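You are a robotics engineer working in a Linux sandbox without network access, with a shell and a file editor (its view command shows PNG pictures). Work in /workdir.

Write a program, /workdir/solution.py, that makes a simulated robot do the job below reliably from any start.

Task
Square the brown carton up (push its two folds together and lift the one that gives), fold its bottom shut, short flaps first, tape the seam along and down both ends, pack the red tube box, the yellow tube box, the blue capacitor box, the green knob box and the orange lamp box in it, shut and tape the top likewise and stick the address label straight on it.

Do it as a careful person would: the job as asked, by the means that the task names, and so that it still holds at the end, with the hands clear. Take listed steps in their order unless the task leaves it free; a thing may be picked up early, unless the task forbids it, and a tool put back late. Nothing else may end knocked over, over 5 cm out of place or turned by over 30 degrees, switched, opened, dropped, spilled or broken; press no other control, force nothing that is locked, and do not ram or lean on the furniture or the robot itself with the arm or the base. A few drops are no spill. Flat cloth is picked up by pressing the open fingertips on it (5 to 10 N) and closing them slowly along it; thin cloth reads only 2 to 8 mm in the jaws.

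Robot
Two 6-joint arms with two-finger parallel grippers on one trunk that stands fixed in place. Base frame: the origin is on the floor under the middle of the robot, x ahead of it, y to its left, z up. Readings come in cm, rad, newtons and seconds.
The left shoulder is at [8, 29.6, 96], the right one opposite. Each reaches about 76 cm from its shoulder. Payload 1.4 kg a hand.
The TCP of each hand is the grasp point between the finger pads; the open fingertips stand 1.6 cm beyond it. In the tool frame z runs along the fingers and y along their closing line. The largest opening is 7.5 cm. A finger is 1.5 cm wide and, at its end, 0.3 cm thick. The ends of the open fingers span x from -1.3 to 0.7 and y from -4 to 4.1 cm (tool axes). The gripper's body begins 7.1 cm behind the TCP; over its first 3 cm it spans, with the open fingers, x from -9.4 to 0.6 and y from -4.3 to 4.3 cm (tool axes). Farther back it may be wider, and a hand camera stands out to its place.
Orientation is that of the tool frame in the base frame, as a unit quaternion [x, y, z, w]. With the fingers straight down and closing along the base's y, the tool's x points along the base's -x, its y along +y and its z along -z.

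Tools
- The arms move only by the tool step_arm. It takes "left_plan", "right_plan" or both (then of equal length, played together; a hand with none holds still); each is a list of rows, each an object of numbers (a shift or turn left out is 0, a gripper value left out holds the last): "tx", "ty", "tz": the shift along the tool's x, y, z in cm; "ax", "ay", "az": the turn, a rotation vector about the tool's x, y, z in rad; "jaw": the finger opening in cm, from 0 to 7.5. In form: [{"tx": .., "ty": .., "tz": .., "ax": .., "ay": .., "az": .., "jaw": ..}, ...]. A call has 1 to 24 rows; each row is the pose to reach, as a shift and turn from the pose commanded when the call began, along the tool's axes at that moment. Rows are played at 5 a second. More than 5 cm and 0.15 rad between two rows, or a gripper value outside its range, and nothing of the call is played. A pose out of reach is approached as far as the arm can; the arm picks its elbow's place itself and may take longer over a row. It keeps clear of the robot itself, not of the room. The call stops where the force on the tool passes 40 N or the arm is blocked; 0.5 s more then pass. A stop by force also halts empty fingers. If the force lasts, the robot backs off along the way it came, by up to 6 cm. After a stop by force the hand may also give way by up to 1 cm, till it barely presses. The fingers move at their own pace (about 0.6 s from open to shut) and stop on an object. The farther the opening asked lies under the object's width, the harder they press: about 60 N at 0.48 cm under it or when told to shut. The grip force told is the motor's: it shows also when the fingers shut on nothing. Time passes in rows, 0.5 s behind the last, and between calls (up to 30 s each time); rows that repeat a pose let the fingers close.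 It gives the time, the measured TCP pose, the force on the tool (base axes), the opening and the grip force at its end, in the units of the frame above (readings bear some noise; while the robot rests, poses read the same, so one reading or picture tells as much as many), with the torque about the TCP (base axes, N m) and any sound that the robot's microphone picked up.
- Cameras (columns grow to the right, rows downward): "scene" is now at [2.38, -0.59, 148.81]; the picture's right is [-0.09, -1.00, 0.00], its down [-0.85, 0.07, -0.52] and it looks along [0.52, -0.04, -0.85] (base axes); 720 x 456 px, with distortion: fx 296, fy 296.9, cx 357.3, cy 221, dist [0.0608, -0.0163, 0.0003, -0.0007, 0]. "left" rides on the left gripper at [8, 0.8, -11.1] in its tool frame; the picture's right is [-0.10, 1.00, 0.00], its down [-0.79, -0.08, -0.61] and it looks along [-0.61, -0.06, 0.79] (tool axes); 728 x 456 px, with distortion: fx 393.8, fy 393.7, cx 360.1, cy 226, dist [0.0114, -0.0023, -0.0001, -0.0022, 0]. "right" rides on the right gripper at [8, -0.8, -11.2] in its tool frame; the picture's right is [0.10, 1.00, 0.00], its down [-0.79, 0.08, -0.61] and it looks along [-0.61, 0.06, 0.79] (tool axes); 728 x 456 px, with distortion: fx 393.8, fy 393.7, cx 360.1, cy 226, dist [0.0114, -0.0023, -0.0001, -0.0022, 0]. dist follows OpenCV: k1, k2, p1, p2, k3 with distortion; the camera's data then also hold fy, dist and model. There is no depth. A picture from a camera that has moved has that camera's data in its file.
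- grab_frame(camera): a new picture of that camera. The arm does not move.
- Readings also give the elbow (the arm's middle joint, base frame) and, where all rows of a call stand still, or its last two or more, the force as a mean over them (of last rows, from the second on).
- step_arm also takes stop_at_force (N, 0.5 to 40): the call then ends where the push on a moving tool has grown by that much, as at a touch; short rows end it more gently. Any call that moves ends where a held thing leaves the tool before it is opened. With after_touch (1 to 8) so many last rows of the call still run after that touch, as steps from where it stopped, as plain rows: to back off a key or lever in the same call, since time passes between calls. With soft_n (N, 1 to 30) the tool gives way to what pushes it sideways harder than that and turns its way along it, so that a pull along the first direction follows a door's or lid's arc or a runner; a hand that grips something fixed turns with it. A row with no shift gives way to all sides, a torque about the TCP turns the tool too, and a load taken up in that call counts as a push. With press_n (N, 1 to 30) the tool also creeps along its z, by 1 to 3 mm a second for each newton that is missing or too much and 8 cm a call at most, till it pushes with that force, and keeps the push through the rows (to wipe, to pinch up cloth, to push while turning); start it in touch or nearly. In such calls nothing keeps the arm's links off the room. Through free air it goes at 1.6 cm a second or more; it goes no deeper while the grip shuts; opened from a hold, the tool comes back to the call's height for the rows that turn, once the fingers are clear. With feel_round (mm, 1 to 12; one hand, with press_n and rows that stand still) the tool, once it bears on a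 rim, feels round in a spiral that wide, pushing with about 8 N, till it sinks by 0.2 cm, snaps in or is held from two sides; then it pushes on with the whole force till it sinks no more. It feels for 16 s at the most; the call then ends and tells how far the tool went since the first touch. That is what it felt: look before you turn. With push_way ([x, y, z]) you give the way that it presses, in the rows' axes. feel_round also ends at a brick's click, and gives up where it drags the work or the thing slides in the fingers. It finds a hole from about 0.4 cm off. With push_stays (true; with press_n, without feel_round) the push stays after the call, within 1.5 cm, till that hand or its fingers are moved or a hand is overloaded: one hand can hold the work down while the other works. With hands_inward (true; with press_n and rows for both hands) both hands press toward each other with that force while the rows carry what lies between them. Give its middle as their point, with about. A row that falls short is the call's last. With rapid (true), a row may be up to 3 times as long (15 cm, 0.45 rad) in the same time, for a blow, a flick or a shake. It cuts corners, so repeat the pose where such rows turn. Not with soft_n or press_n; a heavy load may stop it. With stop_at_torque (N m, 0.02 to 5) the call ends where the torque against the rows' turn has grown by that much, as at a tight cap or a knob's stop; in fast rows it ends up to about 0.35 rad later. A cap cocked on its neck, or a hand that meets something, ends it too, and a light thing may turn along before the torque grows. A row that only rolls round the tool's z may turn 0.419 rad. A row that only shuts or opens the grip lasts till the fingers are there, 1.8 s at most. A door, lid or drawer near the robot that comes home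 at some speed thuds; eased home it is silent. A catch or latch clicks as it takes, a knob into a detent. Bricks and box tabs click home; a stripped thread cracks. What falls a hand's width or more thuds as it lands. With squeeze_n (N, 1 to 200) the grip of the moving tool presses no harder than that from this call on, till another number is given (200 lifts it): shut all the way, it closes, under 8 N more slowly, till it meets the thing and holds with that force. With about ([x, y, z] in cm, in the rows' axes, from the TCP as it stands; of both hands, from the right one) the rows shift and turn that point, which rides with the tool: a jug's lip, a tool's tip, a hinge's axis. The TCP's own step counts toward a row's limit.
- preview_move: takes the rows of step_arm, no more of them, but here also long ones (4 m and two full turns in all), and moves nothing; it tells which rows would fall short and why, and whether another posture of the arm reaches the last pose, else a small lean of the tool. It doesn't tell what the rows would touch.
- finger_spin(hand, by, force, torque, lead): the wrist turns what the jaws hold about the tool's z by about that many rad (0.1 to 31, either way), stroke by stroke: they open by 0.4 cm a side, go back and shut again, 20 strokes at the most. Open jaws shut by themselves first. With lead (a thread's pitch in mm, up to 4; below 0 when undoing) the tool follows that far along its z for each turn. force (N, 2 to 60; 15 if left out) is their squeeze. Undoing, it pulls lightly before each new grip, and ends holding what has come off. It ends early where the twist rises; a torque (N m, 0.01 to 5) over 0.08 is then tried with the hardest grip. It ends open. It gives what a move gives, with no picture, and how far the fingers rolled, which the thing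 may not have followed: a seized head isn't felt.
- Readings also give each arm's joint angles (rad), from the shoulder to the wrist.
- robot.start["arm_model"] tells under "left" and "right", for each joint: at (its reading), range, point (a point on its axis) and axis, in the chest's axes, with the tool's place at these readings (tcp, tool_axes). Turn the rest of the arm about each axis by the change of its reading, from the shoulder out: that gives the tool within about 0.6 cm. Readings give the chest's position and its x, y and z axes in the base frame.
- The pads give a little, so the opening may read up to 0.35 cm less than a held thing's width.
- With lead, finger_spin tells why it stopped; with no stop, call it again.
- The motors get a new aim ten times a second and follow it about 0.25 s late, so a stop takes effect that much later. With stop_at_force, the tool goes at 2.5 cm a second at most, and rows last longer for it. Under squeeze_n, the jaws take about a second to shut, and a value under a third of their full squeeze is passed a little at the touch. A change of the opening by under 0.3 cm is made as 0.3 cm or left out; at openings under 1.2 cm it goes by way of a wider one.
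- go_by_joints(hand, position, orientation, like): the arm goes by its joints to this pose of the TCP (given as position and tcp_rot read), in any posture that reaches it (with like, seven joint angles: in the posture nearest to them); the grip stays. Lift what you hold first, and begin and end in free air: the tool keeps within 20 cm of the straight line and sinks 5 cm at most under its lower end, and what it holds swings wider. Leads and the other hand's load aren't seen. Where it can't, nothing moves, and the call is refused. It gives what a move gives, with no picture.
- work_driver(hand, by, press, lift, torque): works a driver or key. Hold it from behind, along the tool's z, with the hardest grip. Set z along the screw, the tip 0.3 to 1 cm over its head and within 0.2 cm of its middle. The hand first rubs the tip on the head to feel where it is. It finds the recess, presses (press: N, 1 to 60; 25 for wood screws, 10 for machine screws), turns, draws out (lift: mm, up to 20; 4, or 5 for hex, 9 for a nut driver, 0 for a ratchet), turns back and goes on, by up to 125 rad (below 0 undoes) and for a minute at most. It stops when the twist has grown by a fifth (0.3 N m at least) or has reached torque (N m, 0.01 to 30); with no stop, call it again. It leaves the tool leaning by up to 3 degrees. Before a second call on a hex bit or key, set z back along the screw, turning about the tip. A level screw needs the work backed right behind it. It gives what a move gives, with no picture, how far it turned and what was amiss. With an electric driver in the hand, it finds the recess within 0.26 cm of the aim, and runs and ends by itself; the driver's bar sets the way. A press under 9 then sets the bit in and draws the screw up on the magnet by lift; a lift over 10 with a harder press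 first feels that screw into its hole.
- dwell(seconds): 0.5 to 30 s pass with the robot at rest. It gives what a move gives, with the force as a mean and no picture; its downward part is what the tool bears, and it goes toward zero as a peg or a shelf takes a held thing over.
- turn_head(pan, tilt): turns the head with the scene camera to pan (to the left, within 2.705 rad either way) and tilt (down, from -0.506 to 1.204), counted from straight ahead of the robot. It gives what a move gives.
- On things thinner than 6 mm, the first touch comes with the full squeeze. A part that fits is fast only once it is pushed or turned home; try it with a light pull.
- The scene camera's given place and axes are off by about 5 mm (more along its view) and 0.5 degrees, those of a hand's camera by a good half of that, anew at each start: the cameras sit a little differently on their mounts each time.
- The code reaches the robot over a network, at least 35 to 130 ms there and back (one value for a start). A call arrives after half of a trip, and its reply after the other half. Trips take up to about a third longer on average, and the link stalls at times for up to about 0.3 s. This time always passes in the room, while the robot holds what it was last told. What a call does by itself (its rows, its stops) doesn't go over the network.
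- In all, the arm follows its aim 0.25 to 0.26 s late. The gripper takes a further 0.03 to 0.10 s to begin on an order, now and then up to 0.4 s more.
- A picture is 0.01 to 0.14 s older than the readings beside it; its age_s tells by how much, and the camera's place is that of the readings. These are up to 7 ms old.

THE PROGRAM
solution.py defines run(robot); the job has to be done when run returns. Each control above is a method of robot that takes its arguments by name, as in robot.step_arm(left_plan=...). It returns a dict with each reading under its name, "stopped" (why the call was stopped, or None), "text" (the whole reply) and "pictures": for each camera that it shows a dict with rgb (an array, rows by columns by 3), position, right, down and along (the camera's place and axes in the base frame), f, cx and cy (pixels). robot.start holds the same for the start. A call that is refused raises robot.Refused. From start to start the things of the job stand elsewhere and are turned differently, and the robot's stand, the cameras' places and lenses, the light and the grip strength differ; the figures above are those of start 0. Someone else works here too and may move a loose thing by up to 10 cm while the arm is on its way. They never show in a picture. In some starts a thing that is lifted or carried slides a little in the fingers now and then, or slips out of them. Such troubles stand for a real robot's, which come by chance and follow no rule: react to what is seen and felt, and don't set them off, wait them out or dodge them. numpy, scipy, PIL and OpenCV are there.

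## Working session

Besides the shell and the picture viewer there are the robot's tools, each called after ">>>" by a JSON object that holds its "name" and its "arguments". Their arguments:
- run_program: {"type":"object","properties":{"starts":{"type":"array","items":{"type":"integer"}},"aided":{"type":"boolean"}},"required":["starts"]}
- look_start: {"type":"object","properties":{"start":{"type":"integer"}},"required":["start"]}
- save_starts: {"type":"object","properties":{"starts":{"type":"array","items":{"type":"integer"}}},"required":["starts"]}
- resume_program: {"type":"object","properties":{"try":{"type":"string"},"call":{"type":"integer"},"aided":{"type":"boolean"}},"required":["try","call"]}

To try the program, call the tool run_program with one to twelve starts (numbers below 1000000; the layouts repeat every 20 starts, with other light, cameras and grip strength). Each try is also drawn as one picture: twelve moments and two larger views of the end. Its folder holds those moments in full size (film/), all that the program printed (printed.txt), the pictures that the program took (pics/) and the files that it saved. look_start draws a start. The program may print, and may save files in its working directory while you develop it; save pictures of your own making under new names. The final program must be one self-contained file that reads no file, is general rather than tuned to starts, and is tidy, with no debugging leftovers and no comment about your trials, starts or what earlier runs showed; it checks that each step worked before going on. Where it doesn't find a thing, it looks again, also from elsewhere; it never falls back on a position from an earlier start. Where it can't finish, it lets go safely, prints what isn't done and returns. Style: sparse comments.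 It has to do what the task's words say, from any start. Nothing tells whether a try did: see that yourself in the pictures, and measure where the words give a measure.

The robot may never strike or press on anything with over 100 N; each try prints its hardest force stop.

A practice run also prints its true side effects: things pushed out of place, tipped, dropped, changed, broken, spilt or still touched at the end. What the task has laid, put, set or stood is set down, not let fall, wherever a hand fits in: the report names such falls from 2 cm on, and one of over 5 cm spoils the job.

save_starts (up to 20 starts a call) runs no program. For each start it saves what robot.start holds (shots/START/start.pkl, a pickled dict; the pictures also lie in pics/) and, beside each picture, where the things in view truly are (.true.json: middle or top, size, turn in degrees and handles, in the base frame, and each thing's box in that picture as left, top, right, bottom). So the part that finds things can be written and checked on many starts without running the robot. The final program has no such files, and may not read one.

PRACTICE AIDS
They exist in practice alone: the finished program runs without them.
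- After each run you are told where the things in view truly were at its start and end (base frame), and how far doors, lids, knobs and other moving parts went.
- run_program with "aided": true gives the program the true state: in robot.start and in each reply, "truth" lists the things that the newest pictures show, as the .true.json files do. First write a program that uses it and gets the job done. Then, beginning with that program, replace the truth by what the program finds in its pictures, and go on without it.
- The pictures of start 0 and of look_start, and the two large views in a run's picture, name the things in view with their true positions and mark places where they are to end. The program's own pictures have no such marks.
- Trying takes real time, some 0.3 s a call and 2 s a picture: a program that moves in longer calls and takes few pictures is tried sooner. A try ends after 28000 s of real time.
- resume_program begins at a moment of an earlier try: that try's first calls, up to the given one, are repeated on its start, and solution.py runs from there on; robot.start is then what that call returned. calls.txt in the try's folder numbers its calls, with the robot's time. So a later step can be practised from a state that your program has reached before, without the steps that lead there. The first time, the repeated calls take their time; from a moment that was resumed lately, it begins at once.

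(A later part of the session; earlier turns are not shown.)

```bash
cd /workdir; wc -l src/*
```

```text
  122 src/a_geom.py
  288 src/b_arm.py
  387 src/c_sight.py
  870 src/d_job.py
   14 src/e_run.py
 1681 total
```

```bash
cd /workdir; cat src/a_geom.py src/b_arm.py
```

```text
import copy
from dataclasses import dataclass, replace
from itertools import product

import cv2
import numpy as np
from scipy.ndimage import map_coordinates
from scipy.optimize import least_squares
from scipy.spatial.transform import Rotation

X, Y, Z = np.eye(3)
DOWN = np.diag([-1.0, 1.0, -1.0])
TIP = 1.6
TABLE = 74.0


class Failed(Exception):
    pass


def vec(*v):
    return np.array(v, float)


def unit(v):
    return np.asarray(v, float) / np.linalg.norm(v)


def turn(v):
    return Rotation.from_rotvec(v).as_matrix()


def rotvec(R):
    return Rotation.from_matrix(R).as_rotvec()


def rx(deg):
    c, s = np.cos(np.radians(deg)), np.sin(np.radians(deg))
    return np.array([[1, 0, 0], [0, c, -s], [0, s, c]])


def ry(deg):
    c, s = np.cos(np.radians(deg)), np.sin(np.radians(deg))
    return np.array([[c, 0, s], [0, 1, 0], [-s, 0, c]])


def rz(deg):
    c, s = np.cos(np.radians(deg)), np.sin(np.radians(deg))
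    return np.array([[c, -s, 0], [s, c, 0], [0, 0, 1]])


def axes(z, x=None, y=None):
    """Frame with this z and the nearest x or y."""
    z = unit(z)
    if x is not None:
        y = unit(np.cross(z, x))
    x = unit(np.cross(y, z))
    return np.column_stack([x, np.cross(z, x), z])


def wrap(deg, period=360):
    return (deg + period / 2) % period - period / 2


def tip(point, R):
    """Tool pose that puts the fingertips at a point."""
    return np.asarray(point, float) - TIP * R[:, 2], R


def compose(a, b):
    return a[0] + a[1] @ b[0], a[1] @ b[1]


def inverse(pose):
    return -pose[1].T @ pose[0], pose[1].T


def raised(pose, cm):
    return pose[0] + cm * Z, pose[1]


def blend(a, b, share):
    return a[0] + (b[0] - a[0]) * share, turn(rotvec(b[1] @ a[1].T) * share) @ a[1]


def heading(R):
    return np.degrees(np.arctan2(R[1, 0], R[0, 0]))


def block(x, y, yaw, half_x, half_y, height=0):
    """An upright block on the table: centre, axes and half sizes."""
    return vec(x, y, TABLE + height / 2), rz(yaw), vec(half_x, half_y, height / 2)


def apart(a, b):
    """Gap between two blocks, seen from above."""
    (P, R, h), (Q, S, k) = a, b
    ways = np.vstack([unit(v * vec(1, 1, 0)) for v in (R[:, 0], R[:, 1], S[:, 0], S[:, 1])])
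    return (np.abs(ways @ (P - Q)) - np.abs(ways @ R) @ h - np.abs(ways @ S) @ k).max()


def cuboid(xs, ys, zs):
    return np.array([[x, y, z] for x in xs for y in ys for z in zs], float)


def cylinder(x, y, radius, zs):
    return np.array([[x + radius * np.cos(a), y + radius * np.sin(a), z] for a in np.arange(24) * np.pi / 12 for z in zs])


def placed(pose, points):
    return pose[0] + points @ pose[1].T


def around(pose, points):
    """The block round some points of a pose's frame."""
    low, high = points.min(0), points.max(0)
    return placed(pose, (low + high) / 2), pose[1], (high - low) / 2


def steps(a, b, n):
    """n values from a (left out) to b."""
    return list(np.linspace(a, b, n + 1)[1:])


# ---------------------------------------------------------------- arms

UPPER, FORE, BEND, WRIST = 26.4, 25.225, 0.2404, 7.38
HAND = vec(4.4, 0, 16.68)
LIMITS = np.array([[-2.58, 3.01], [-1.53, 2.05], [0.45, 3.05], [-1.535, 1.535], [0.04, 3.10], [-2.059, 2.059]])
SPARE = 0.035
FRICTION = np.radians([0.38, 1.35, 1.0, 1.15, 1.25, 1.15])
DROOP = np.radians([0, -0.15, -0.2, 0, 0, 0])
STIFFNESS = vec(80, 80, 80, 10, 10, 10)
FINGER = np.array([[-0.3, 0.2, 0.9, 0.8], [-1.3, 0.4, -1.3, 1.6], [-1.5, 0.6, -4, 1.9], [-4.8, 0.6, -4.5, 1.9]])
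PALM = np.array([[x, y, -8, 2.4] for x in (-1.4, -7.4) for y in (-2.4, 2.4)] + [[-4.4, 0, -12, 3.3], [-4.4, 0, -15, 3.3]]
                + [[9, 0, -12.3, 2.3], [5, 0, -13, 1.4], [1.5, 0, -13, 1.4]])
HOME = vec(0, -0.6, 1.9, 0.6, 1.57, 0)


class Arm:
    """Joint angles are as read; poses are true ones, that is, corrected by offset and bias."""

    def __init__(self, side):
        self.side = side
        self.sign = -1 if side == 'left' else 1
        self.base = vec(6, -30 * self.sign, 96)
        self.offset, self.bias = np.zeros(6), np.zeros(3)
        self.trim = np.zeros(6)
        self.way = np.zeros(6)
        self.load = self.weight = self.cargo = None
        self.busy = False
        self.held = np.zeros((0, 4))

    def chain(self, q):
        s, d = self.sign, np.degrees(q)
        R1 = rz(s * d[0])
        shoulder = self.base + 2 * R1[:, 0]
        elbow = shoulder + UPPER * R1 @ ry(d[1])[:, 2]
        pitch = elbow + FORE * R1 @ ry(d[1] + d[2] - np.degrees(BEND))[:, 2]
        R4 = R1 @ ry(d[1] + d[2] + d[3])
        wrist = pitch + WRIST * R4[:, 2]
        R = R4 @ rx(s * (d[4] - 90)) @ rz(s * d[5])
        points = np.array([self.base, shoulder, elbow, pitch, wrist, wrist])
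        spins = np.array([s * Z, R1[:, 1], R1[:, 1], R1[:, 1], s * R4[:, 0], s * R[:, 2]])
        return wrist + R @ HAND, R, points, spins

    def pose(self, q=None):
        P, R = self.chain((self.q if q is None else q) + self.offset)[:2]
        return P + self.bias, R

    def solve(self, P, R):
        """Joints for a pose and their least distance from a limit (negative: out of reach)."""
        s = self.sign
        w = P - R @ HAND - self.base - self.bias
        yaw = np.arctan2(w[1], w[0])
        M = rz(-np.degrees(yaw)) @ R
        lean = np.arctan2(M[0, 2], M[2, 2])
        r, h = np.hypot(w[0], w[1]) - 2 - WRIST * np.sin(lean), w[2] - WRIST * np.cos(lean)
        c = (r * r + h * h - UPPER ** 2 - FORE ** 2) / (2 * UPPER * FORE)
        bend = np.arccos(np.clip(c, -1, 1))
        q2 = np.arctan2(r, h) - np.arctan2(FORE * np.sin(bend), UPPER + FORE * np.cos(bend))
        q4 = wrap(lean - q2 - bend - BEND, 2 * np.pi)
        q = vec(s * yaw, q2, bend + BEND, q4, np.pi / 2 - s * np.arcsin(np.clip(M[1, 2], -1, 1)),
                s * np.arctan2(M[1, 0], M[1, 1])) - self.offset
        return q, min((q - LIMITS[:, 0]).min(), (LIMITS[:, 1] - q).min()) - max(0, c - 1)

    def joints(self, P, R):
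        """Joints for a pose; at a limit the fingertips keep their place and the hand leans a little."""
        q, room = self.solve(P, R)
        if room > SPARE:
            return q

        def miss(q):
            P1, R1 = self.pose(q)
            return np.r_[P1 - P + TIP * (R1 - R)[:, 2], 3 * rotvec(R1 @ R.T)]
        low, high = LIMITS[:, 0] + SPARE, LIMITS[:, 1] - SPARE
        fit = least_squares(miss, np.clip(q, low + 1e-6, high - 1e-6), bounds=(low, high), ftol=1e-4)
        if np.linalg.norm(fit.fun) > 0.6:
            raise Failed(f'the {self.side} hand cannot reach {np.round(P)}')
        return fit.x

    def balls(self, q):
        """Centres and radii of balls that cover the arm and what it holds."""
        P, R, (_, _, elbow, pitch, wrist, _), spins = self.chain(q + self.offset)
        fingers = [FINGER * vec(1, s, 1, 1) + vec(0, s * self.width / 2, 0, 0) for s in (-1, 1)]
        hand = np.vstack(fingers + [PALM, self.held])
        knee = pitch + turn(BEND * spins[2]) @ (elbow - pitch)
        motor = -self.sign * spins[4]
        links = np.vstack([elbow, np.linspace(knee, pitch, 6), (pitch + wrist) / 2 + 3 * motor, np.linspace(wrist, wrist + 6 * motor, 3)])
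        return np.vstack([P + hand[:, :3] @ R.T, links]) + self.bias, np.r_[hand[:, 3], [4.5] * 7, [3.6] * 4]

    def hand(self, swing, lean, roll=0):
        """Leans the fingers forward, swings them inward and rolls them, mirrored for the two arms."""
        return rz(self.sign * swing) @ ry(-lean) @ rz(self.sign * roll) @ DOWN

    def yielding(self, q, force, point):
        """How far the joints give while the tool exerts a force at a point of its own frame."""
        P, R, points, spins = self.chain(q + self.offset)
        return (np.cross(P + R @ point - points, force) * spins).sum(1) / 100 / STIFFNESS

    def command(self, q):
        """Motor aim that brings the joints to q against friction and load."""
        step = q - self.goal
        self.way = np.where(np.abs(step) > 5e-4, np.sign(step), self.way)
        self.goal = q
        aim = q + FRICTION * self.way + DROOP + self.trim
        for load in (self.load, self.weight):
            if load is not None:
                aim = aim + self.yielding(q, *load)
        return np.clip(aim, LIMITS[:, 0] - vec(0, 0, 0.1, 0, 0, 0), LIMITS[:, 1])

    def read(self, reply):
        k = self.side + '_'
        self.q = np.delete(reply[k + 'joint angles'], 2)
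        self.force = np.array(reply[k + 'contact_force'])
        self.width = reply[k + 'grip_width']

    def rest(self):
        self.aim, self.goal = self.q.copy(), self.q.copy()
        self.way, self.trim = np.zeros(6), np.zeros(6)

    @property
    def target(self):
        return self.pose(self.goal)

    @property
    def tip(self):
        P, R = self.pose()
        return P + TIP * R[:, 2]


class Body:
    def __init__(self, robot):
        self.robot = robot
        self.left, self.right = self.arms = Arm('left'), Arm('right')
        self.room = {'platform': (vec(0, 0, 80), np.eye(3), vec(17.5, 43.5, 6.3)),
                     'mast': (vec(-3, 0, 125), np.eye(3), vec(4, 4, 40)),
                     'table': (vec(60, 0, TABLE - 10), np.eye(3), vec(50, 70, 10))}
        self.heard = ''
        self.note(robot.start)
        for arm in self.arms:
            arm.rest()

    def note(self, reply):
        for arm in self.arms:
            arm.read(reply)
        self.heard += ''.join(line for line in reply['text'].splitlines() if line.startswith('heard'))
        return reply

    def drive(self, aims, jaws=None, **options):
        """Plays lists of motor aims."""
        n = max(map(len, aims.values()))
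        rows = {arm: [arm.aim] for arm in aims}
        for k in range(n):
            ends = {arm: (rows[arm][-1], a[min(k, len(a) - 1)]) for arm, a in aims.items()}
            parts = 1
            for arm, (a, b) in ends.items():
                (P0, R0), (P1, R1) = arm.chain(a)[:2], arm.chain(b)[:2]
                parts = max(parts, int(np.linalg.norm(P1 - P0) / 4.7) + 1,
                            int(np.linalg.norm(rotvec(R0.T @ R1)) / 0.143) + 1)
            for arm, (a, b) in ends.items():
                rows[arm] += steps(a, b, parts)
        for first in range(1, len(next(iter(rows.values()))), 24):
            plans = {}
            for arm, qs in rows.items():
                start = inverse(arm.chain(arm.aim)[:2])
                plan = plans[arm.side + '_plan'] = []
                for q in qs[first:first + 24]:
                    P, R = compose(start, arm.chain(q)[:2])
                    plan.append(dict(zip(('tx', 'ty', 'tz', 'ax', 'ay', 'az'), np.r_[P, rotvec(R)].tolist())))
                    if jaws and arm in jaws:
                        plan[-1]['jaw'] = float(jaws[arm])
                    arm.aim = q
            stopped = self.note(self.robot.step_arm(**plans, **options))['stopped']
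            if stopped:
                for arm in self.arms:
                    arm.rest()
                raise Failed(stopped)

    def track(self, frames, jaws=None, at=vec(0, 0, TIP), **options):
        """Plays one frame a row; a frame gives for each arm a pose and the force to exert at a tool point."""
        joints = [{arm: arm.joints(*pose) for arm, (pose, _) in frame.items()} for frame in frames]
        aims = {arm: [] for arm in frames[0]}
        for frame, qs in zip(frames, joints):
            for arm, (_, force) in frame.items():
                arm.load = None if force is None else (force, at)
                aims[arm].append(arm.command(qs[arm]))
        self.drive(aims, jaws, **options)

    def glide(self, goals, speed=2.0, jaws=None, **options):
        """Straight lines to poses, at about speed cm a row and without any force."""
        starts = {arm: arm.target for arm in goals}
        n = 1 + int(max(max(np.linalg.norm(goals[arm][0] - P) / speed,
                            np.linalg.norm(rotvec(goals[arm][1] @ R.T)) / min(0.12, 0.06 * speed))
                        for arm, (P, R) in starts.items()))
        self.track([{arm: (blend(starts[arm], goals[arm], s), None) for arm in goals} for s in steps(0, 1, n)],
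                   jaws, **options)

    def move(self, arm, *poses, **options):
        for pose in poses:
            self.glide({arm: pose}, **options)

    def shift(self, arm, by, **options):
        P, R = arm.target
        self.glide({arm: (P + by, R)}, **options)

    def press(self, forces, rows=5, at=vec(0, 0, TIP)):
        """Changes the forces that the hands exert where they stand."""
        old = {arm: arm.load[0] if arm.load else np.zeros(3) for arm in forces}
        self.track([{arm: (arm.target, old[arm] + (force - old[arm]) * s) for arm, force in forces.items()}
                    for s in steps(0, 1, rows)], at=at)

    def settle(self, *arms, rounds=2):
        """Removes what is left of the joints' lag, in free air."""
        for _ in range(rounds):
            aims = {}
            for arm in arms:
                miss = arm.goal - arm.q
                off = np.abs(miss) > np.radians([0.08, 0.12, 0.12, 0.25, 0.3, 0.6])
                if off.any():
                    arm.trim = arm.trim + miss * off * np.where(miss * arm.way < 0, 0.5, 1)
                    arm.way = np.where(off, np.sign(miss), arm.way)
                    aims[arm] = [arm.command(arm.goal)]
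            if aims:
                self.drive(aims)

    def jaws(self, openings, **options):
        self.drive({arm: [arm.aim] for arm in openings}, openings, **options)

    def wait(self, seconds):
        self.note(self.robot.dwell(seconds=seconds))

    def gauge(self, arm, without=()):
        """A function that tells how far the arm is from everything else at given joints."""
        centres, frames, halves = map(np.array, zip(*(v for k, v in self.room.items() if k not in without)))
        other = self.left if arm is self.right else self.right
        others, sizes = other.balls(other.goal)

        def clearance(q):
            points, radii = arm.balls(q)
            d = np.abs((points - centres[:, None]) @ frames) - halves[:, None]
            to_blocks = np.linalg.norm(np.maximum(d, 0), axis=2) + np.minimum(d.max(2), 0)
            to_other = np.linalg.norm(points - others[:, None], axis=2) - sizes[:, None]
            return (np.vstack([to_blocks, to_other]) - radii).min()
        return clearance

    def route(self, arm, goal):
        """Joint angles along a clear way to the goal."""
        clearance, start = self.gauge(arm), arm.goal
        first, last = clearance(start), clearance(goal)

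        def line(a, b):
            return steps(a, b, int(np.abs(b - a) @ vec(12, 11, 9, 7, 6, 5)) + 1)

        def clear(q):
            return clearance(q) > min(3, first - 0.3 + 4 * np.abs(q - start).sum(), last - 0.3 + 4 * np.abs(q - goal).sum())

        rng = np.random.default_rng(0)
        for spread in (0, 0.15, 0.3, 0.3, 0.5, 0.5, 0.8, 0.8):
            ways = []
            for k in range(150 if spread else 1):
                vias = np.array([start, goal] if k % 2 else [(start + goal) / 2])
                vias = np.clip(vias + spread * rng.normal(size=vias.shape) * vec(0.6, 0.7, 0.8, 1, 1, 1),
                               LIMITS[:, 0] + 0.12, LIMITS[:, 1] - 0.12)
                stops = [start, *vias, goal]
                if all(map(clear, vias)):
                    ways.append([q for a, b in zip(stops, stops[1:]) for q in line(a, b)])
            for way in sorted(ways, key=len):
                if all(map(clear, way[1::3] + way[2::3] + way[::3])):
                    return way
        raise Failed(f'no clear way for the {arm.side} arm')

    def travel(self, arm, goal, jaw=None):
        """Takes an arm to a pose or to joint angles, round whatever is in the way."""
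        goal = arm.joints(*goal) if isinstance(goal, tuple) else goal
        arm.trim, arm.load = np.zeros(6), None
        if jaw is not None and jaw < arm.width - 0.3:
            self.jaws({arm: jaw})
        if np.abs(goal - arm.goal).max() > 1e-3:
            self.drive({arm: [arm.command(q) for q in self.route(arm, goal)]})
        if jaw is not None and jaw > arm.width + 0.3:
            self.jaws({arm: jaw})

    def jump(self, arm, q):
        """Goes by joints, which also fixes the commanded pose absolutely."""
        P, R = arm.chain(q)[:2]
        self.note(self.robot.go_by_joints(hand=arm.side, position=P.tolist(), like=np.insert(q, 2, 0).tolist(),
                                          orientation=Rotation.from_matrix(R).as_quat().tolist()))
        arm.rest()
        arm.aim = q.copy()
```

```bash
cd /workdir; cat src/c_sight.py
```

```text
# ---------------------------------------------------------------- things

LONG, SHORT, FLAP = 12.2, 8.6, 8.5
MIDDLE = {'flat': 74.5, 'lying': 82.7, 'inverted': 87.6, 'upright': 79.4}
FOLDS = 11.8, -28.8
BOXES = {'red': vec(10, 4, 4), 'yellow': vec(10, 4, 4), 'blue': vec(7, 4.5, 3), 'green': vec(7, 5, 3.2), 'orange': vec(6.5, 3.5, 3)}
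TABLE_HALF = vec(33.2, 52.3)
HUB_RADIUS, HUB_HEIGHT = 3.55, 2.45


@dataclass(frozen=True)
class Carton:
    """x runs across and y along the seam; flaps counts those that stand up."""
    stance: str
    x: float
    y: float
    yaw: float
    flaps: int = 0

    @property
    def base(self):
        return vec(self.x, self.y, TABLE), rz(self.yaw)

    @property
    def middle(self):
        return vec(self.x, self.y, MIDDLE[self.stance])

    @property
    def frame(self):
        """At the height of the upper hinges."""
        return self.middle + 5.05 * Z, rz(self.yaw)

    @property
    def seam(self):
        """The frame of the side that is being shut, which faces the robot when the carton lies."""
        return compose((self.middle, rz(self.yaw) @ ry(-90 * (self.stance == 'lying'))), (5.05 * Z, np.eye(3)))

    @property
    def shape(self):
        top = self.frame[0][2] - TABLE
        if self.stance == 'flat':
            parts = [cuboid([-13.3, 13.3], FOLDS, [0, 1.1])]
        elif self.stance == 'lying':
            parts = [cuboid([-13.5 if self.flaps else -5.1, 13.5], [-LONG, LONG], [0, 2 * SHORT])]
        else:
            parts = [cuboid([-SHORT, SHORT], [-LONG, LONG], [0, top + FLAP * (self.flaps == 4)])]
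            parts += [cuboid([x], [-LONG, LONG], [top - 1, top + FLAP]) for x in (-SHORT, SHORT) if self.flaps == 2]
        return [('brown', part) for part in parts]

    @property
    def block(self):
        return around(self.base, np.vstack([part for _, part in self.shape]))

    def at(self, point, R):
        return compose(self.frame, tip(point, R))

    def push(self, point, R, force):
        return self.at(point, R), rz(self.yaw) @ force

    def toward(self, other, share):
        x, y, yaw = vec(self.x, self.y, self.yaw) * (1 - share) + vec(other.x, other.y, other.yaw) * share
        return replace(self, x=x, y=y, yaw=yaw)

    def near(self, other, cm, degrees):
        return np.hypot(self.x - other.x, self.y - other.y) < cm and abs(self.yaw - other.yaw) < degrees


# Tinted convex parts, height of the origin, widest turn, and the least agreement that counts as seen.
THINGS = {
    'card': ([('pale', np.array([[x, y, z] for x, z in ((0, 0), (15.4, 26.6)) for y in (-21.2, 21.2)]))], 0, 40, 0.3),
    'table': ([('pale', cuboid(*zip(-TABLE_HALF, TABLE_HALF), [0]))], 0, 8, 0.2),
    'gun': ([('tape', cylinder(0, 0, 5.25, [-2.3, HUB_HEIGHT])), ('red', cylinder(0, 0, HUB_RADIUS, [HUB_HEIGHT])),
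             ('red', cuboid([-19, -5.8], [-3.85, -1.75], [-1.3, 1.3]))], 2.9, 180, 0.4),
    'label': ([('bright', cuboid([-5.7, 5.7], [-3.8, 3.8], [0]))], 7.5, 90, 0.45),
    'carton': (Carton('flat', 0, 0, 0).shape, 0, 180, 0.4),
    'paper': ([('brown', cylinder(0, 0, 6.2, [0, 30]))], 0, 0, 0.15),
    **{name: ([(name, cuboid(*zip(-size / 2, size / 2)))], size[2] / 2, 90, 0.35) for name, size in BOXES.items()}}


# ---------------------------------------------------------------- sight

CALIBRATION_POSES = np.array([[0.15, -0.38, 2.71, -0.28, 1.71, -1.86], [0.73, -0.15, 1.56, 1.25, 2.34, -1.25],
                              [0.35, -0.1, 1.6, 1.35, 1.57, 0.2], [-0.38, -0.57, 2.45, 0.78, 0.35, 1.18],
                              [-0.05, 0.26, 1.39, 1.02, 0.67, 1.64], [-0.45, -0.7, 2.21, 1.26, 0.35, 1.28]])
HANGING = vec(0.2, 0.2, 1.65, 1.29, 1.57, 0.2)
TINTS = {'red': (8, 25, 0.45), 'orange': (54, 12, 0.6), 'yellow': (80, 12, 0.65), 'green': (144, 35, 0.35),
         'blue': (243, 45, 0.28), 'brown': (55, 60, 0.22), 'tape': (55, 60, 0.53)}
PLATFORM, RAIL = cuboid([-10, 17.7], [-43.5, 43.5], [82, 86.3]), cuboid([-9.4, 0.6], [-5.3, 5.3], [-6, -10])
JAW = np.vstack([cuboid([-0.9, 0.5], [0, 0.5], [1.75]), cuboid([-8.7, 0.6], [0, 2.4], [-5.5, -7])])


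def soft(x):
    return np.clip(0.5 + x / 2, 0, 1)


def white_of(rgb):
    colours = cv2.blur(rgb, (5, 5)).reshape(-1, 3)
    low, high = np.percentile(colours.min(1), [88, 96])
    return np.median(colours[(colours.min(1) >= low) & (colours.min(1) <= high)], 0)


class Camera:
    def __init__(self, name, arm=None):
        self.name, self.arm = name, arm
        self.skew, self.white = np.zeros(6), None


class View:
    """A picture, whose camera's place follows the calibration."""

    def __init__(self, picture, camera):
        self.rgb, self.camera, self.arm = picture['rgb'], camera, camera.arm
        self.lens = np.array([[picture['f'], 0, picture['cx']], [0, picture['fy'], picture['cy']], [0, 0, 1]])
        self.dist = np.array(picture['dist'], float)
        U, _, V = np.linalg.svd(np.column_stack([picture['right'], picture['down'], picture['along']]))
        self.mount, self.play = (np.array(picture['position']), U @ V), np.zeros(6)
        if self.arm:
            self.q = self.arm.q
            self.mount = compose(inverse(self.arm.chain(self.q)[:2]), self.mount)
        self.clear, self.maps = np.ones(self.rgb.shape[:2], np.uint8), {}
        self.settle()

    def settle(self):
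        self.pose = compose(self.mount, (self.camera.skew[:3], turn(self.camera.skew[3:])))
        if self.arm:
            self.pose = compose(self.arm.pose(self.q + self.play), self.pose)

    def rays(self, pixels):
        """Unit rays in the camera's own axes."""
        flat = cv2.undistortPoints(np.reshape(pixels, (-1, 1, 2)).astype(float), self.lens, self.dist)[:, 0]
        rays = np.c_[flat, np.ones(len(flat))]
        return rays / np.linalg.norm(rays, axis=1, keepdims=True)

    def pixels(self, points):
        x, y, z = np.moveaxis((points - self.pose[0]) @ self.pose[1], -1, 0)
        x, y = np.clip(x / np.maximum(z, 0.1), -5, 5), np.clip(y / np.maximum(z, 0.1), -5, 5)
        k1, k2, p1, p2, k3 = self.dist
        r = np.minimum(x * x + y * y, 2.5)
        gain = 1 + r * (k1 + r * (k2 + r * k3))
        u, v = x * gain + 2 * p1 * x * y + p2 * (r + 2 * x * x), y * gain + 2 * p2 * x * y + p1 * (r + 2 * y * y)
        return np.stack([u, v], -1) * self.lens.diagonal()[:2] + self.lens[:2, 2]

    def cover(self, corners):
        """The pixels that a convex solid covers."""
        mask = np.zeros(self.clear.shape, np.uint8)
        between = np.linspace(corners, corners[:, None], 7).reshape(-1, 3)
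        ahead = between[(between - self.pose[0]) @ self.pose[1][:, 2] > 1]
        if len(ahead):
            cv2.fillConvexPoly(mask, cv2.convexHull(self.pixels(ahead).round().astype(np.int32)), 1)
        return mask

    def without(self, *solids, within=None):
        """The same view, blind to these solids and to all outside another."""
        view = copy.copy(self)
        view.clear = self.clear * (1 if within is None else self.cover(within))
        for corners in solids:
            view.clear *= 1 - self.cover(corners)
        return view

    def map(self, tint):
        """1 where the picture has this tint, 0 where it has not."""
        if tint not in self.maps:
            rgb = cv2.GaussianBlur(self.rgb.astype(np.float32), (0, 0), 0.7)
            r, g, b = np.moveaxis(np.log((rgb + 4) / (self.camera.white + 4)), -1, 0)
            strength, hue = np.hypot(r - g, g - b), np.degrees(np.arctan2(g - b, r - g))
            if tint == 'pale':
                share = soft((0.25 - strength) / 0.1) * soft((g + 1.1) / 0.2)
            elif tint == 'bright':
                share = soft((b + 0.4) / 0.4)
            elif tint == 'warm':
                share = r - g
            elif tint == 'lit':
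                share = soft(g / 2)
            else:
                middle, width, least = TINTS[tint]
                share = soft((strength / least - 1) / 0.4) * soft((1 - np.abs(wrap(hue - middle)) / width) / 0.3)
            self.maps[tint] = share
        return self.maps[tint]

    def sample(self, tint, pixels):
        """The tint's share at these pixels, and whether they are in sight."""
        where = np.moveaxis(pixels[..., ::-1], -1, 0)
        return map_coordinates(self.map(tint), where, order=1), map_coordinates(self.clear, where, order=0)

    def outline(self, corners, count=48):
        """Points round a convex solid's silhouette, their outward normals in the picture, and its polygon."""
        pixels = self.pixels(corners).astype(np.float32)
        ring = cv2.convexHull(pixels, returnPoints=False)[:, 0]
        ring = np.r_[ring, ring[0]]
        sides, spans = np.diff(pixels[ring], axis=0), np.diff(corners[ring], axis=0)
        way = np.r_[0, np.linalg.norm(spans, axis=1).cumsum()]
        place = np.interp((np.arange(count) + 0.5) / count * way[-1], way, np.arange(len(ring)))
        k = np.minimum(place.astype(int), len(spans) - 1)
        normals = sides[k, ::-1] * vec(1, -1) / (np.linalg.norm(sides[k], axis=1, keepdims=True) + 1e-6)
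        return corners[ring[k]] + (place - k)[:, None] * spans[k], normals, pixels[ring]

    def agreement(self, shape, pose, shifts=np.zeros((1, 3)), margin=0.5):
        """How well a shape's outlines part their tints from the rest, for each shift of the pose: 1 at best."""
        outlines, contrasts = [(tint, *self.outline(placed(pose, corners))) for tint, corners in shape], []
        for tint, points, normals, own in outlines:
            across = normals * max(1.2, margin * self.lens[0, 0] / np.linalg.norm(points.mean(0) - self.pose[0]))
            free = np.ones(len(points), bool)
            for polygon in (polygon for same, _, _, polygon in outlines if same == tint and polygon is not own):
                free &= [cv2.pointPolygonTest(polygon, pixel, False) < 0 for pixel in (self.pixels(points) + across).tolist()]
            pixels = self.pixels(points[free] + shifts[:, None])
            (inner, outer), seen = self.sample(tint, np.array([pixels - across[free], pixels + across[free]]))
            contrasts.append((inner - outer) * seen.min(0))
        return np.hstack(contrasts).mean(1)

    def fit(self, shape, pose, reach, swing, step=1.2):
        """Shifts a pose in its xy plane by up to reach and turns it by up to swing; gives the best and its agreement."""
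        radius = max(np.linalg.norm(corners[:, :2], axis=1).max() for _, corners in shape)
        while step > 0.04:
            line = np.linspace(-reach, reach, 2 * int(np.ceil(reach / step)) + 1)
            shifts = cuboid(line, line, [0]) @ pose[1].T
            turns = np.linspace(-swing, swing, 2 * int(np.ceil(np.radians(swing) * radius / step)) + 1)
            scores = np.array([self.agreement(shape, (pose[0], pose[1] @ rz(a)), shifts, 0.8 * step) for a in turns])
            k, n = np.unravel_index(scores.argmax(), scores.shape)
            pose = pose[0] + shifts[n], pose[1] @ rz(turns[k])
            reach, swing, step = 1.2 * step, min(swing, np.degrees(1.2 * step / radius)), 0.4 * step
        return pose, self.agreement(shape, pose)[0]

    def taped(self, carton, ys):
        """For places along the seam, whether tape shows on both flaps."""
        points = placed(carton.seam, cuboid([-0.9, 0.9, -4.5, 4.5], ys, [0.2])).reshape(2, 2, -1, 3)
        seam, flaps = self.sample('warm', self.pixels(points))[0]
        return seam.min(0) > flaps.mean(0) + 0.03

    def features(self):
        grey = cv2.cvtColor(self.rgb, cv2.COLOR_RGB2GRAY)
        keys, marks = cv2.SIFT_create(1500, contrastThreshold=0.015, enable_precise_upscale=True).detectAndCompute(grey, None)
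        return self.rays([k.pt for k in keys]), np.sqrt(marks / marks.sum(1, keepdims=True))


def match(views):
    """Rays that two views have in common: the views' numbers and the rays in each."""
    found, rows = [view.features() for view in views], []
    for i, (rays, marks) in enumerate(found):
        for j, (other_rays, other_marks) in enumerate(found[:i]):
            likeness = marks @ other_marks.T
            second, first = np.sqrt(np.maximum(2 - 2 * np.sort(likeness, 1)[:, -2:].T, 0))
            best = likeness.argmax(1)
            good = np.flatnonzero((first < 0.75 * second) & (likeness.argmax(0)[best] == np.arange(len(best))))
            rows += [np.r_[i, j, rays[k], other_rays[best[k]]] for k in good if np.linalg.norm(rays[k] - other_rays[best[k]]) > 0.03]
    rows = np.array(rows)
    return rows[:, 0].astype(int), rows[:, 1].astype(int), rows[:, 2:5], rows[:, 5:]


def adjust(views, cameras):
    """Finds the joints' offsets and the cameras' skews at which matching rays meet; gives the points where they do."""
    i, j, a, b = match(views)
    unknowns = [(view.play, np.radians([0.1, 0.1, 0.1, 0.22, 0.22, 0.22])) for view in views if view.arm]
    for camera in cameras:
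        unknowns.append((camera.skew, np.repeat([0.3, 0.006], 3) * (0.6 if camera.arm else 1)))
        if camera.arm:
            unknowns += [(camera.arm.offset, np.radians([0.3, 0.3, 0.3, 3, 3, 3])), (camera.arm.bias, np.full(3, 0.25))]

    def rays(w):
        for values, spread in unknowns:
            values[:], w = w[:len(values)] * spread, w[len(values):]
        for arm in (camera.arm for camera in cameras if camera.arm):
            arm.bias += arm.chain(HANGING)[0] - arm.chain(HANGING + arm.offset)[0]
        for view in views:
            view.settle()
        places, frames = map(np.array, zip(*(view.pose for view in views)))
        return places[i], places[j] - places[i], np.einsum('nij,nj->ni', frames[i], a), np.einsum('nij,nj->ni', frames[j], b)

    def misses(w):
        _, base, u, v = rays(w)
        m, n = np.cross(base, u), np.cross(base, v)
        return (m * v).sum(1) / np.sqrt((m * m + n * n).sum(1))
    w, pair = np.zeros(sum(len(values) for values, _ in unknowns)), i * len(views) + j
    for scale in (0.05, 0.03, 0.02, 0.01, 0.005, 0.003, 0.002, 0.0015):
        miss = misses(w)
        slopes = np.column_stack([(misses(w + 1e-3 * e) - miss) / 1e-3 for e in np.eye(len(w))])
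        for _ in range(4):
            miss = misses(w)
            weight = 1 / (1 + (miss / scale) ** 2) ** 2
            weight = weight / (1 + np.bincount(pair, weight)[pair] / 30) / min(scale, 0.005) ** 2
            w = w - np.linalg.solve(slopes.T * weight @ slopes + np.eye(len(w)), slopes.T * weight @ miss + w)
    met = np.abs(misses(w)) < 0.002
    place, base, u, v = rays(w)
    normal = np.cross(u, v)
    square = (normal * normal).sum(1)
    return (place + u * ((np.cross(base, v) * normal).sum(1) / square)[:, None])[met & (square > 0.06)]


class Sight:
    def __init__(self, body):
        self.body = body
        self.cameras = {None: Camera('scene'), **{arm: Camera(arm.side, arm) for arm in body.arms}}
        self.poses, self.shapes = {}, {name: thing[0] for name, thing in THINGS.items()}

    def shoot(self, arm=None):
        """A new view from a hand, or from the head, blind to the robot's own parts."""
        body, camera = self.body, self.cameras[arm]
        view = View(body.robot.grab_frame(camera=camera.name)['pictures'][camera.name], camera)
        if arm:
            fingers = [(JAW + Y * arm.width / 2) * vec(1, s, 1) for s in (-1, 1)]
            return view.without(PLATFORM, *(placed(arm.pose(), part) for part in (RAIL, *fingers)))
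        for other in body.arms:
            for centre, radius in zip(*other.balls(other.q)):
                depth = (centre - view.pose[0]) @ view.pose[1][:, 2]
                if depth > 5:
                    cv2.circle(view.clear, view.pixels(centre).astype(int).tolist(), int(1.2 * radius * view.lens[0, 0] / depth), 0, -1)
        return view.without(PLATFORM)

    def sweep(self):
        """Views from the head, then from the hands on all sides."""
        body = self.body
        yield self.shoot()
        for arm in (arm for arm in body.arms if not arm.busy):
            for q in CALIBRATION_POSES:
                if body.gauge(arm)(q) > 0:
                    body.travel(arm, q, jaw=0)
                    yield self.shoot(arm)
            body.travel(arm, HOME)

    def calibrate(self):
        """Learns how the joints and cameras really stand; gives the views taken for it."""
        views = list(self.sweep())
        for camera in self.cameras.values():
            camera.white = np.median([white_of(view.rgb) for view in views if view.camera is camera], 0)
        adjust(views, self.cameras.values())
        return views

    def measure(self, name, view, reach=None):
        """A thing's pose and its agreement: within reach of where it was, or else anywhere on the table."""
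        shape, level, swing, _ = THINGS[name]
        table = self.poses.get('table')
        view = view.without(*(placed(pose, corners) for other, pose in self.poses.items()
                              if other not in (name, 'table', *BOXES) for _, corners in self.shapes[other]),
                            within=table and placed(table, cuboid(*zip(-TABLE_HALF - 3, TABLE_HALF + 3), [0, 9])))
        if reach:
            pose, step = self.poses[name], 1.2
        else:
            eye, along = view.pose[0], view.pose[1][:, 2]
            ahead = eye + along * (eye[2] - TABLE) / max(-along[2], 0.6)
            pose, reach, step = (vec(*ahead[:2], TABLE + level), rz(0)), 54, 1.4 if name in BOXES else 2
        if name == 'gun':
            pose, reach, step = view.fit(shape[:2], pose, reach, 0)[0], 1.2, 1.2
        return view.fit(shape, pose, reach, swing, step)

    def spot(self, name, views, reach=None):
        """Notes a thing's pose from the first view that shows it; tells whether one did."""
        for view in views:
            pose, score = self.measure(name, view, reach)
            if score > THINGS[name][3]:
                self.poses[name] = pose
                return True
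        return False

    def flat_carton(self, views):
        """Tells the carton's ends apart by the slots between its flaps."""
        poses = [self.poses['carton'], compose(self.poses['carton'], (sum(FOLDS) * Y, rz(180)))]
        lines = cuboid(np.r_[-12:-6, 7:13], np.arange(-6, -4, 0.2), [1.1]).reshape(12, -1, 3)
        light, seen = views[0].sample('lit', views[0].pixels(np.array([placed(pose, lines) for pose in poses])))
        P, R = poses[((light * seen).sum(1) / (seen.sum(1) + 1e-6)).min(1).argmin()]
        return Carton('flat', P[0], P[1], heading(R))

    def carton(self, view, guess, reach=6, swing=25):
        (P, R), score = view.fit(guess.shape, guess.base, reach, swing)
        return replace(guess, x=P[0], y=P[1], yaw=guess.yaw + wrap(heading(R) - guess.yaw)), score

    def gun_grip(self, arm, grip):
        """The grip as it is now, told by the round of the red hub: the gun can only slide and pitch between the pads."""
        view = self.shoot(arm)
        eye, R = compose(compose(grip, inverse(arm.pose())), view.pose)
        red = cv2.morphologyEx(np.uint8(view.map('red') > 0.5), cv2.MORPH_OPEN, np.ones((5, 5)))
        for ring in cv2.findContours(red, cv2.RETR_EXTERNAL, cv2.CHAIN_APPROX_NONE)[0]:
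            if len(ring) < 200 or ring[..., 1].min() > 1:
                continue
            rays = view.rays(ring[ring[..., 1] > 2]) @ R.T
            points, good = rays[:, :2] / -rays[:, 2:], np.ones(len(rays), bool)
            for _ in range(3):
                *centre, k = np.linalg.lstsq(np.c_[2 * points, np.ones(len(points))][good], (points[good] ** 2).sum(1), rcond=None)[0]
                radius = np.sqrt(k + np.dot(centre, centre))
                miss = np.abs(np.linalg.norm(points - centre, axis=1) - radius)
                good = miss < 3 * np.median(miss)
            x, _, z = eye + vec(*centre, -1) * HUB_RADIUS / radius - grip[0]
            rise = HUB_HEIGHT - grip[0][2]
            if np.median(miss) < 0.006 and np.hypot(x + grip[0][0], z - rise) < 3:
                along = np.sqrt(x * x + z * z - rise * rise)
                return vec(-along, *grip[0][1:]), ry(np.degrees(np.arctan2(z, x) - np.arctan2(rise, along))) @ grip[1]
        return grip
```

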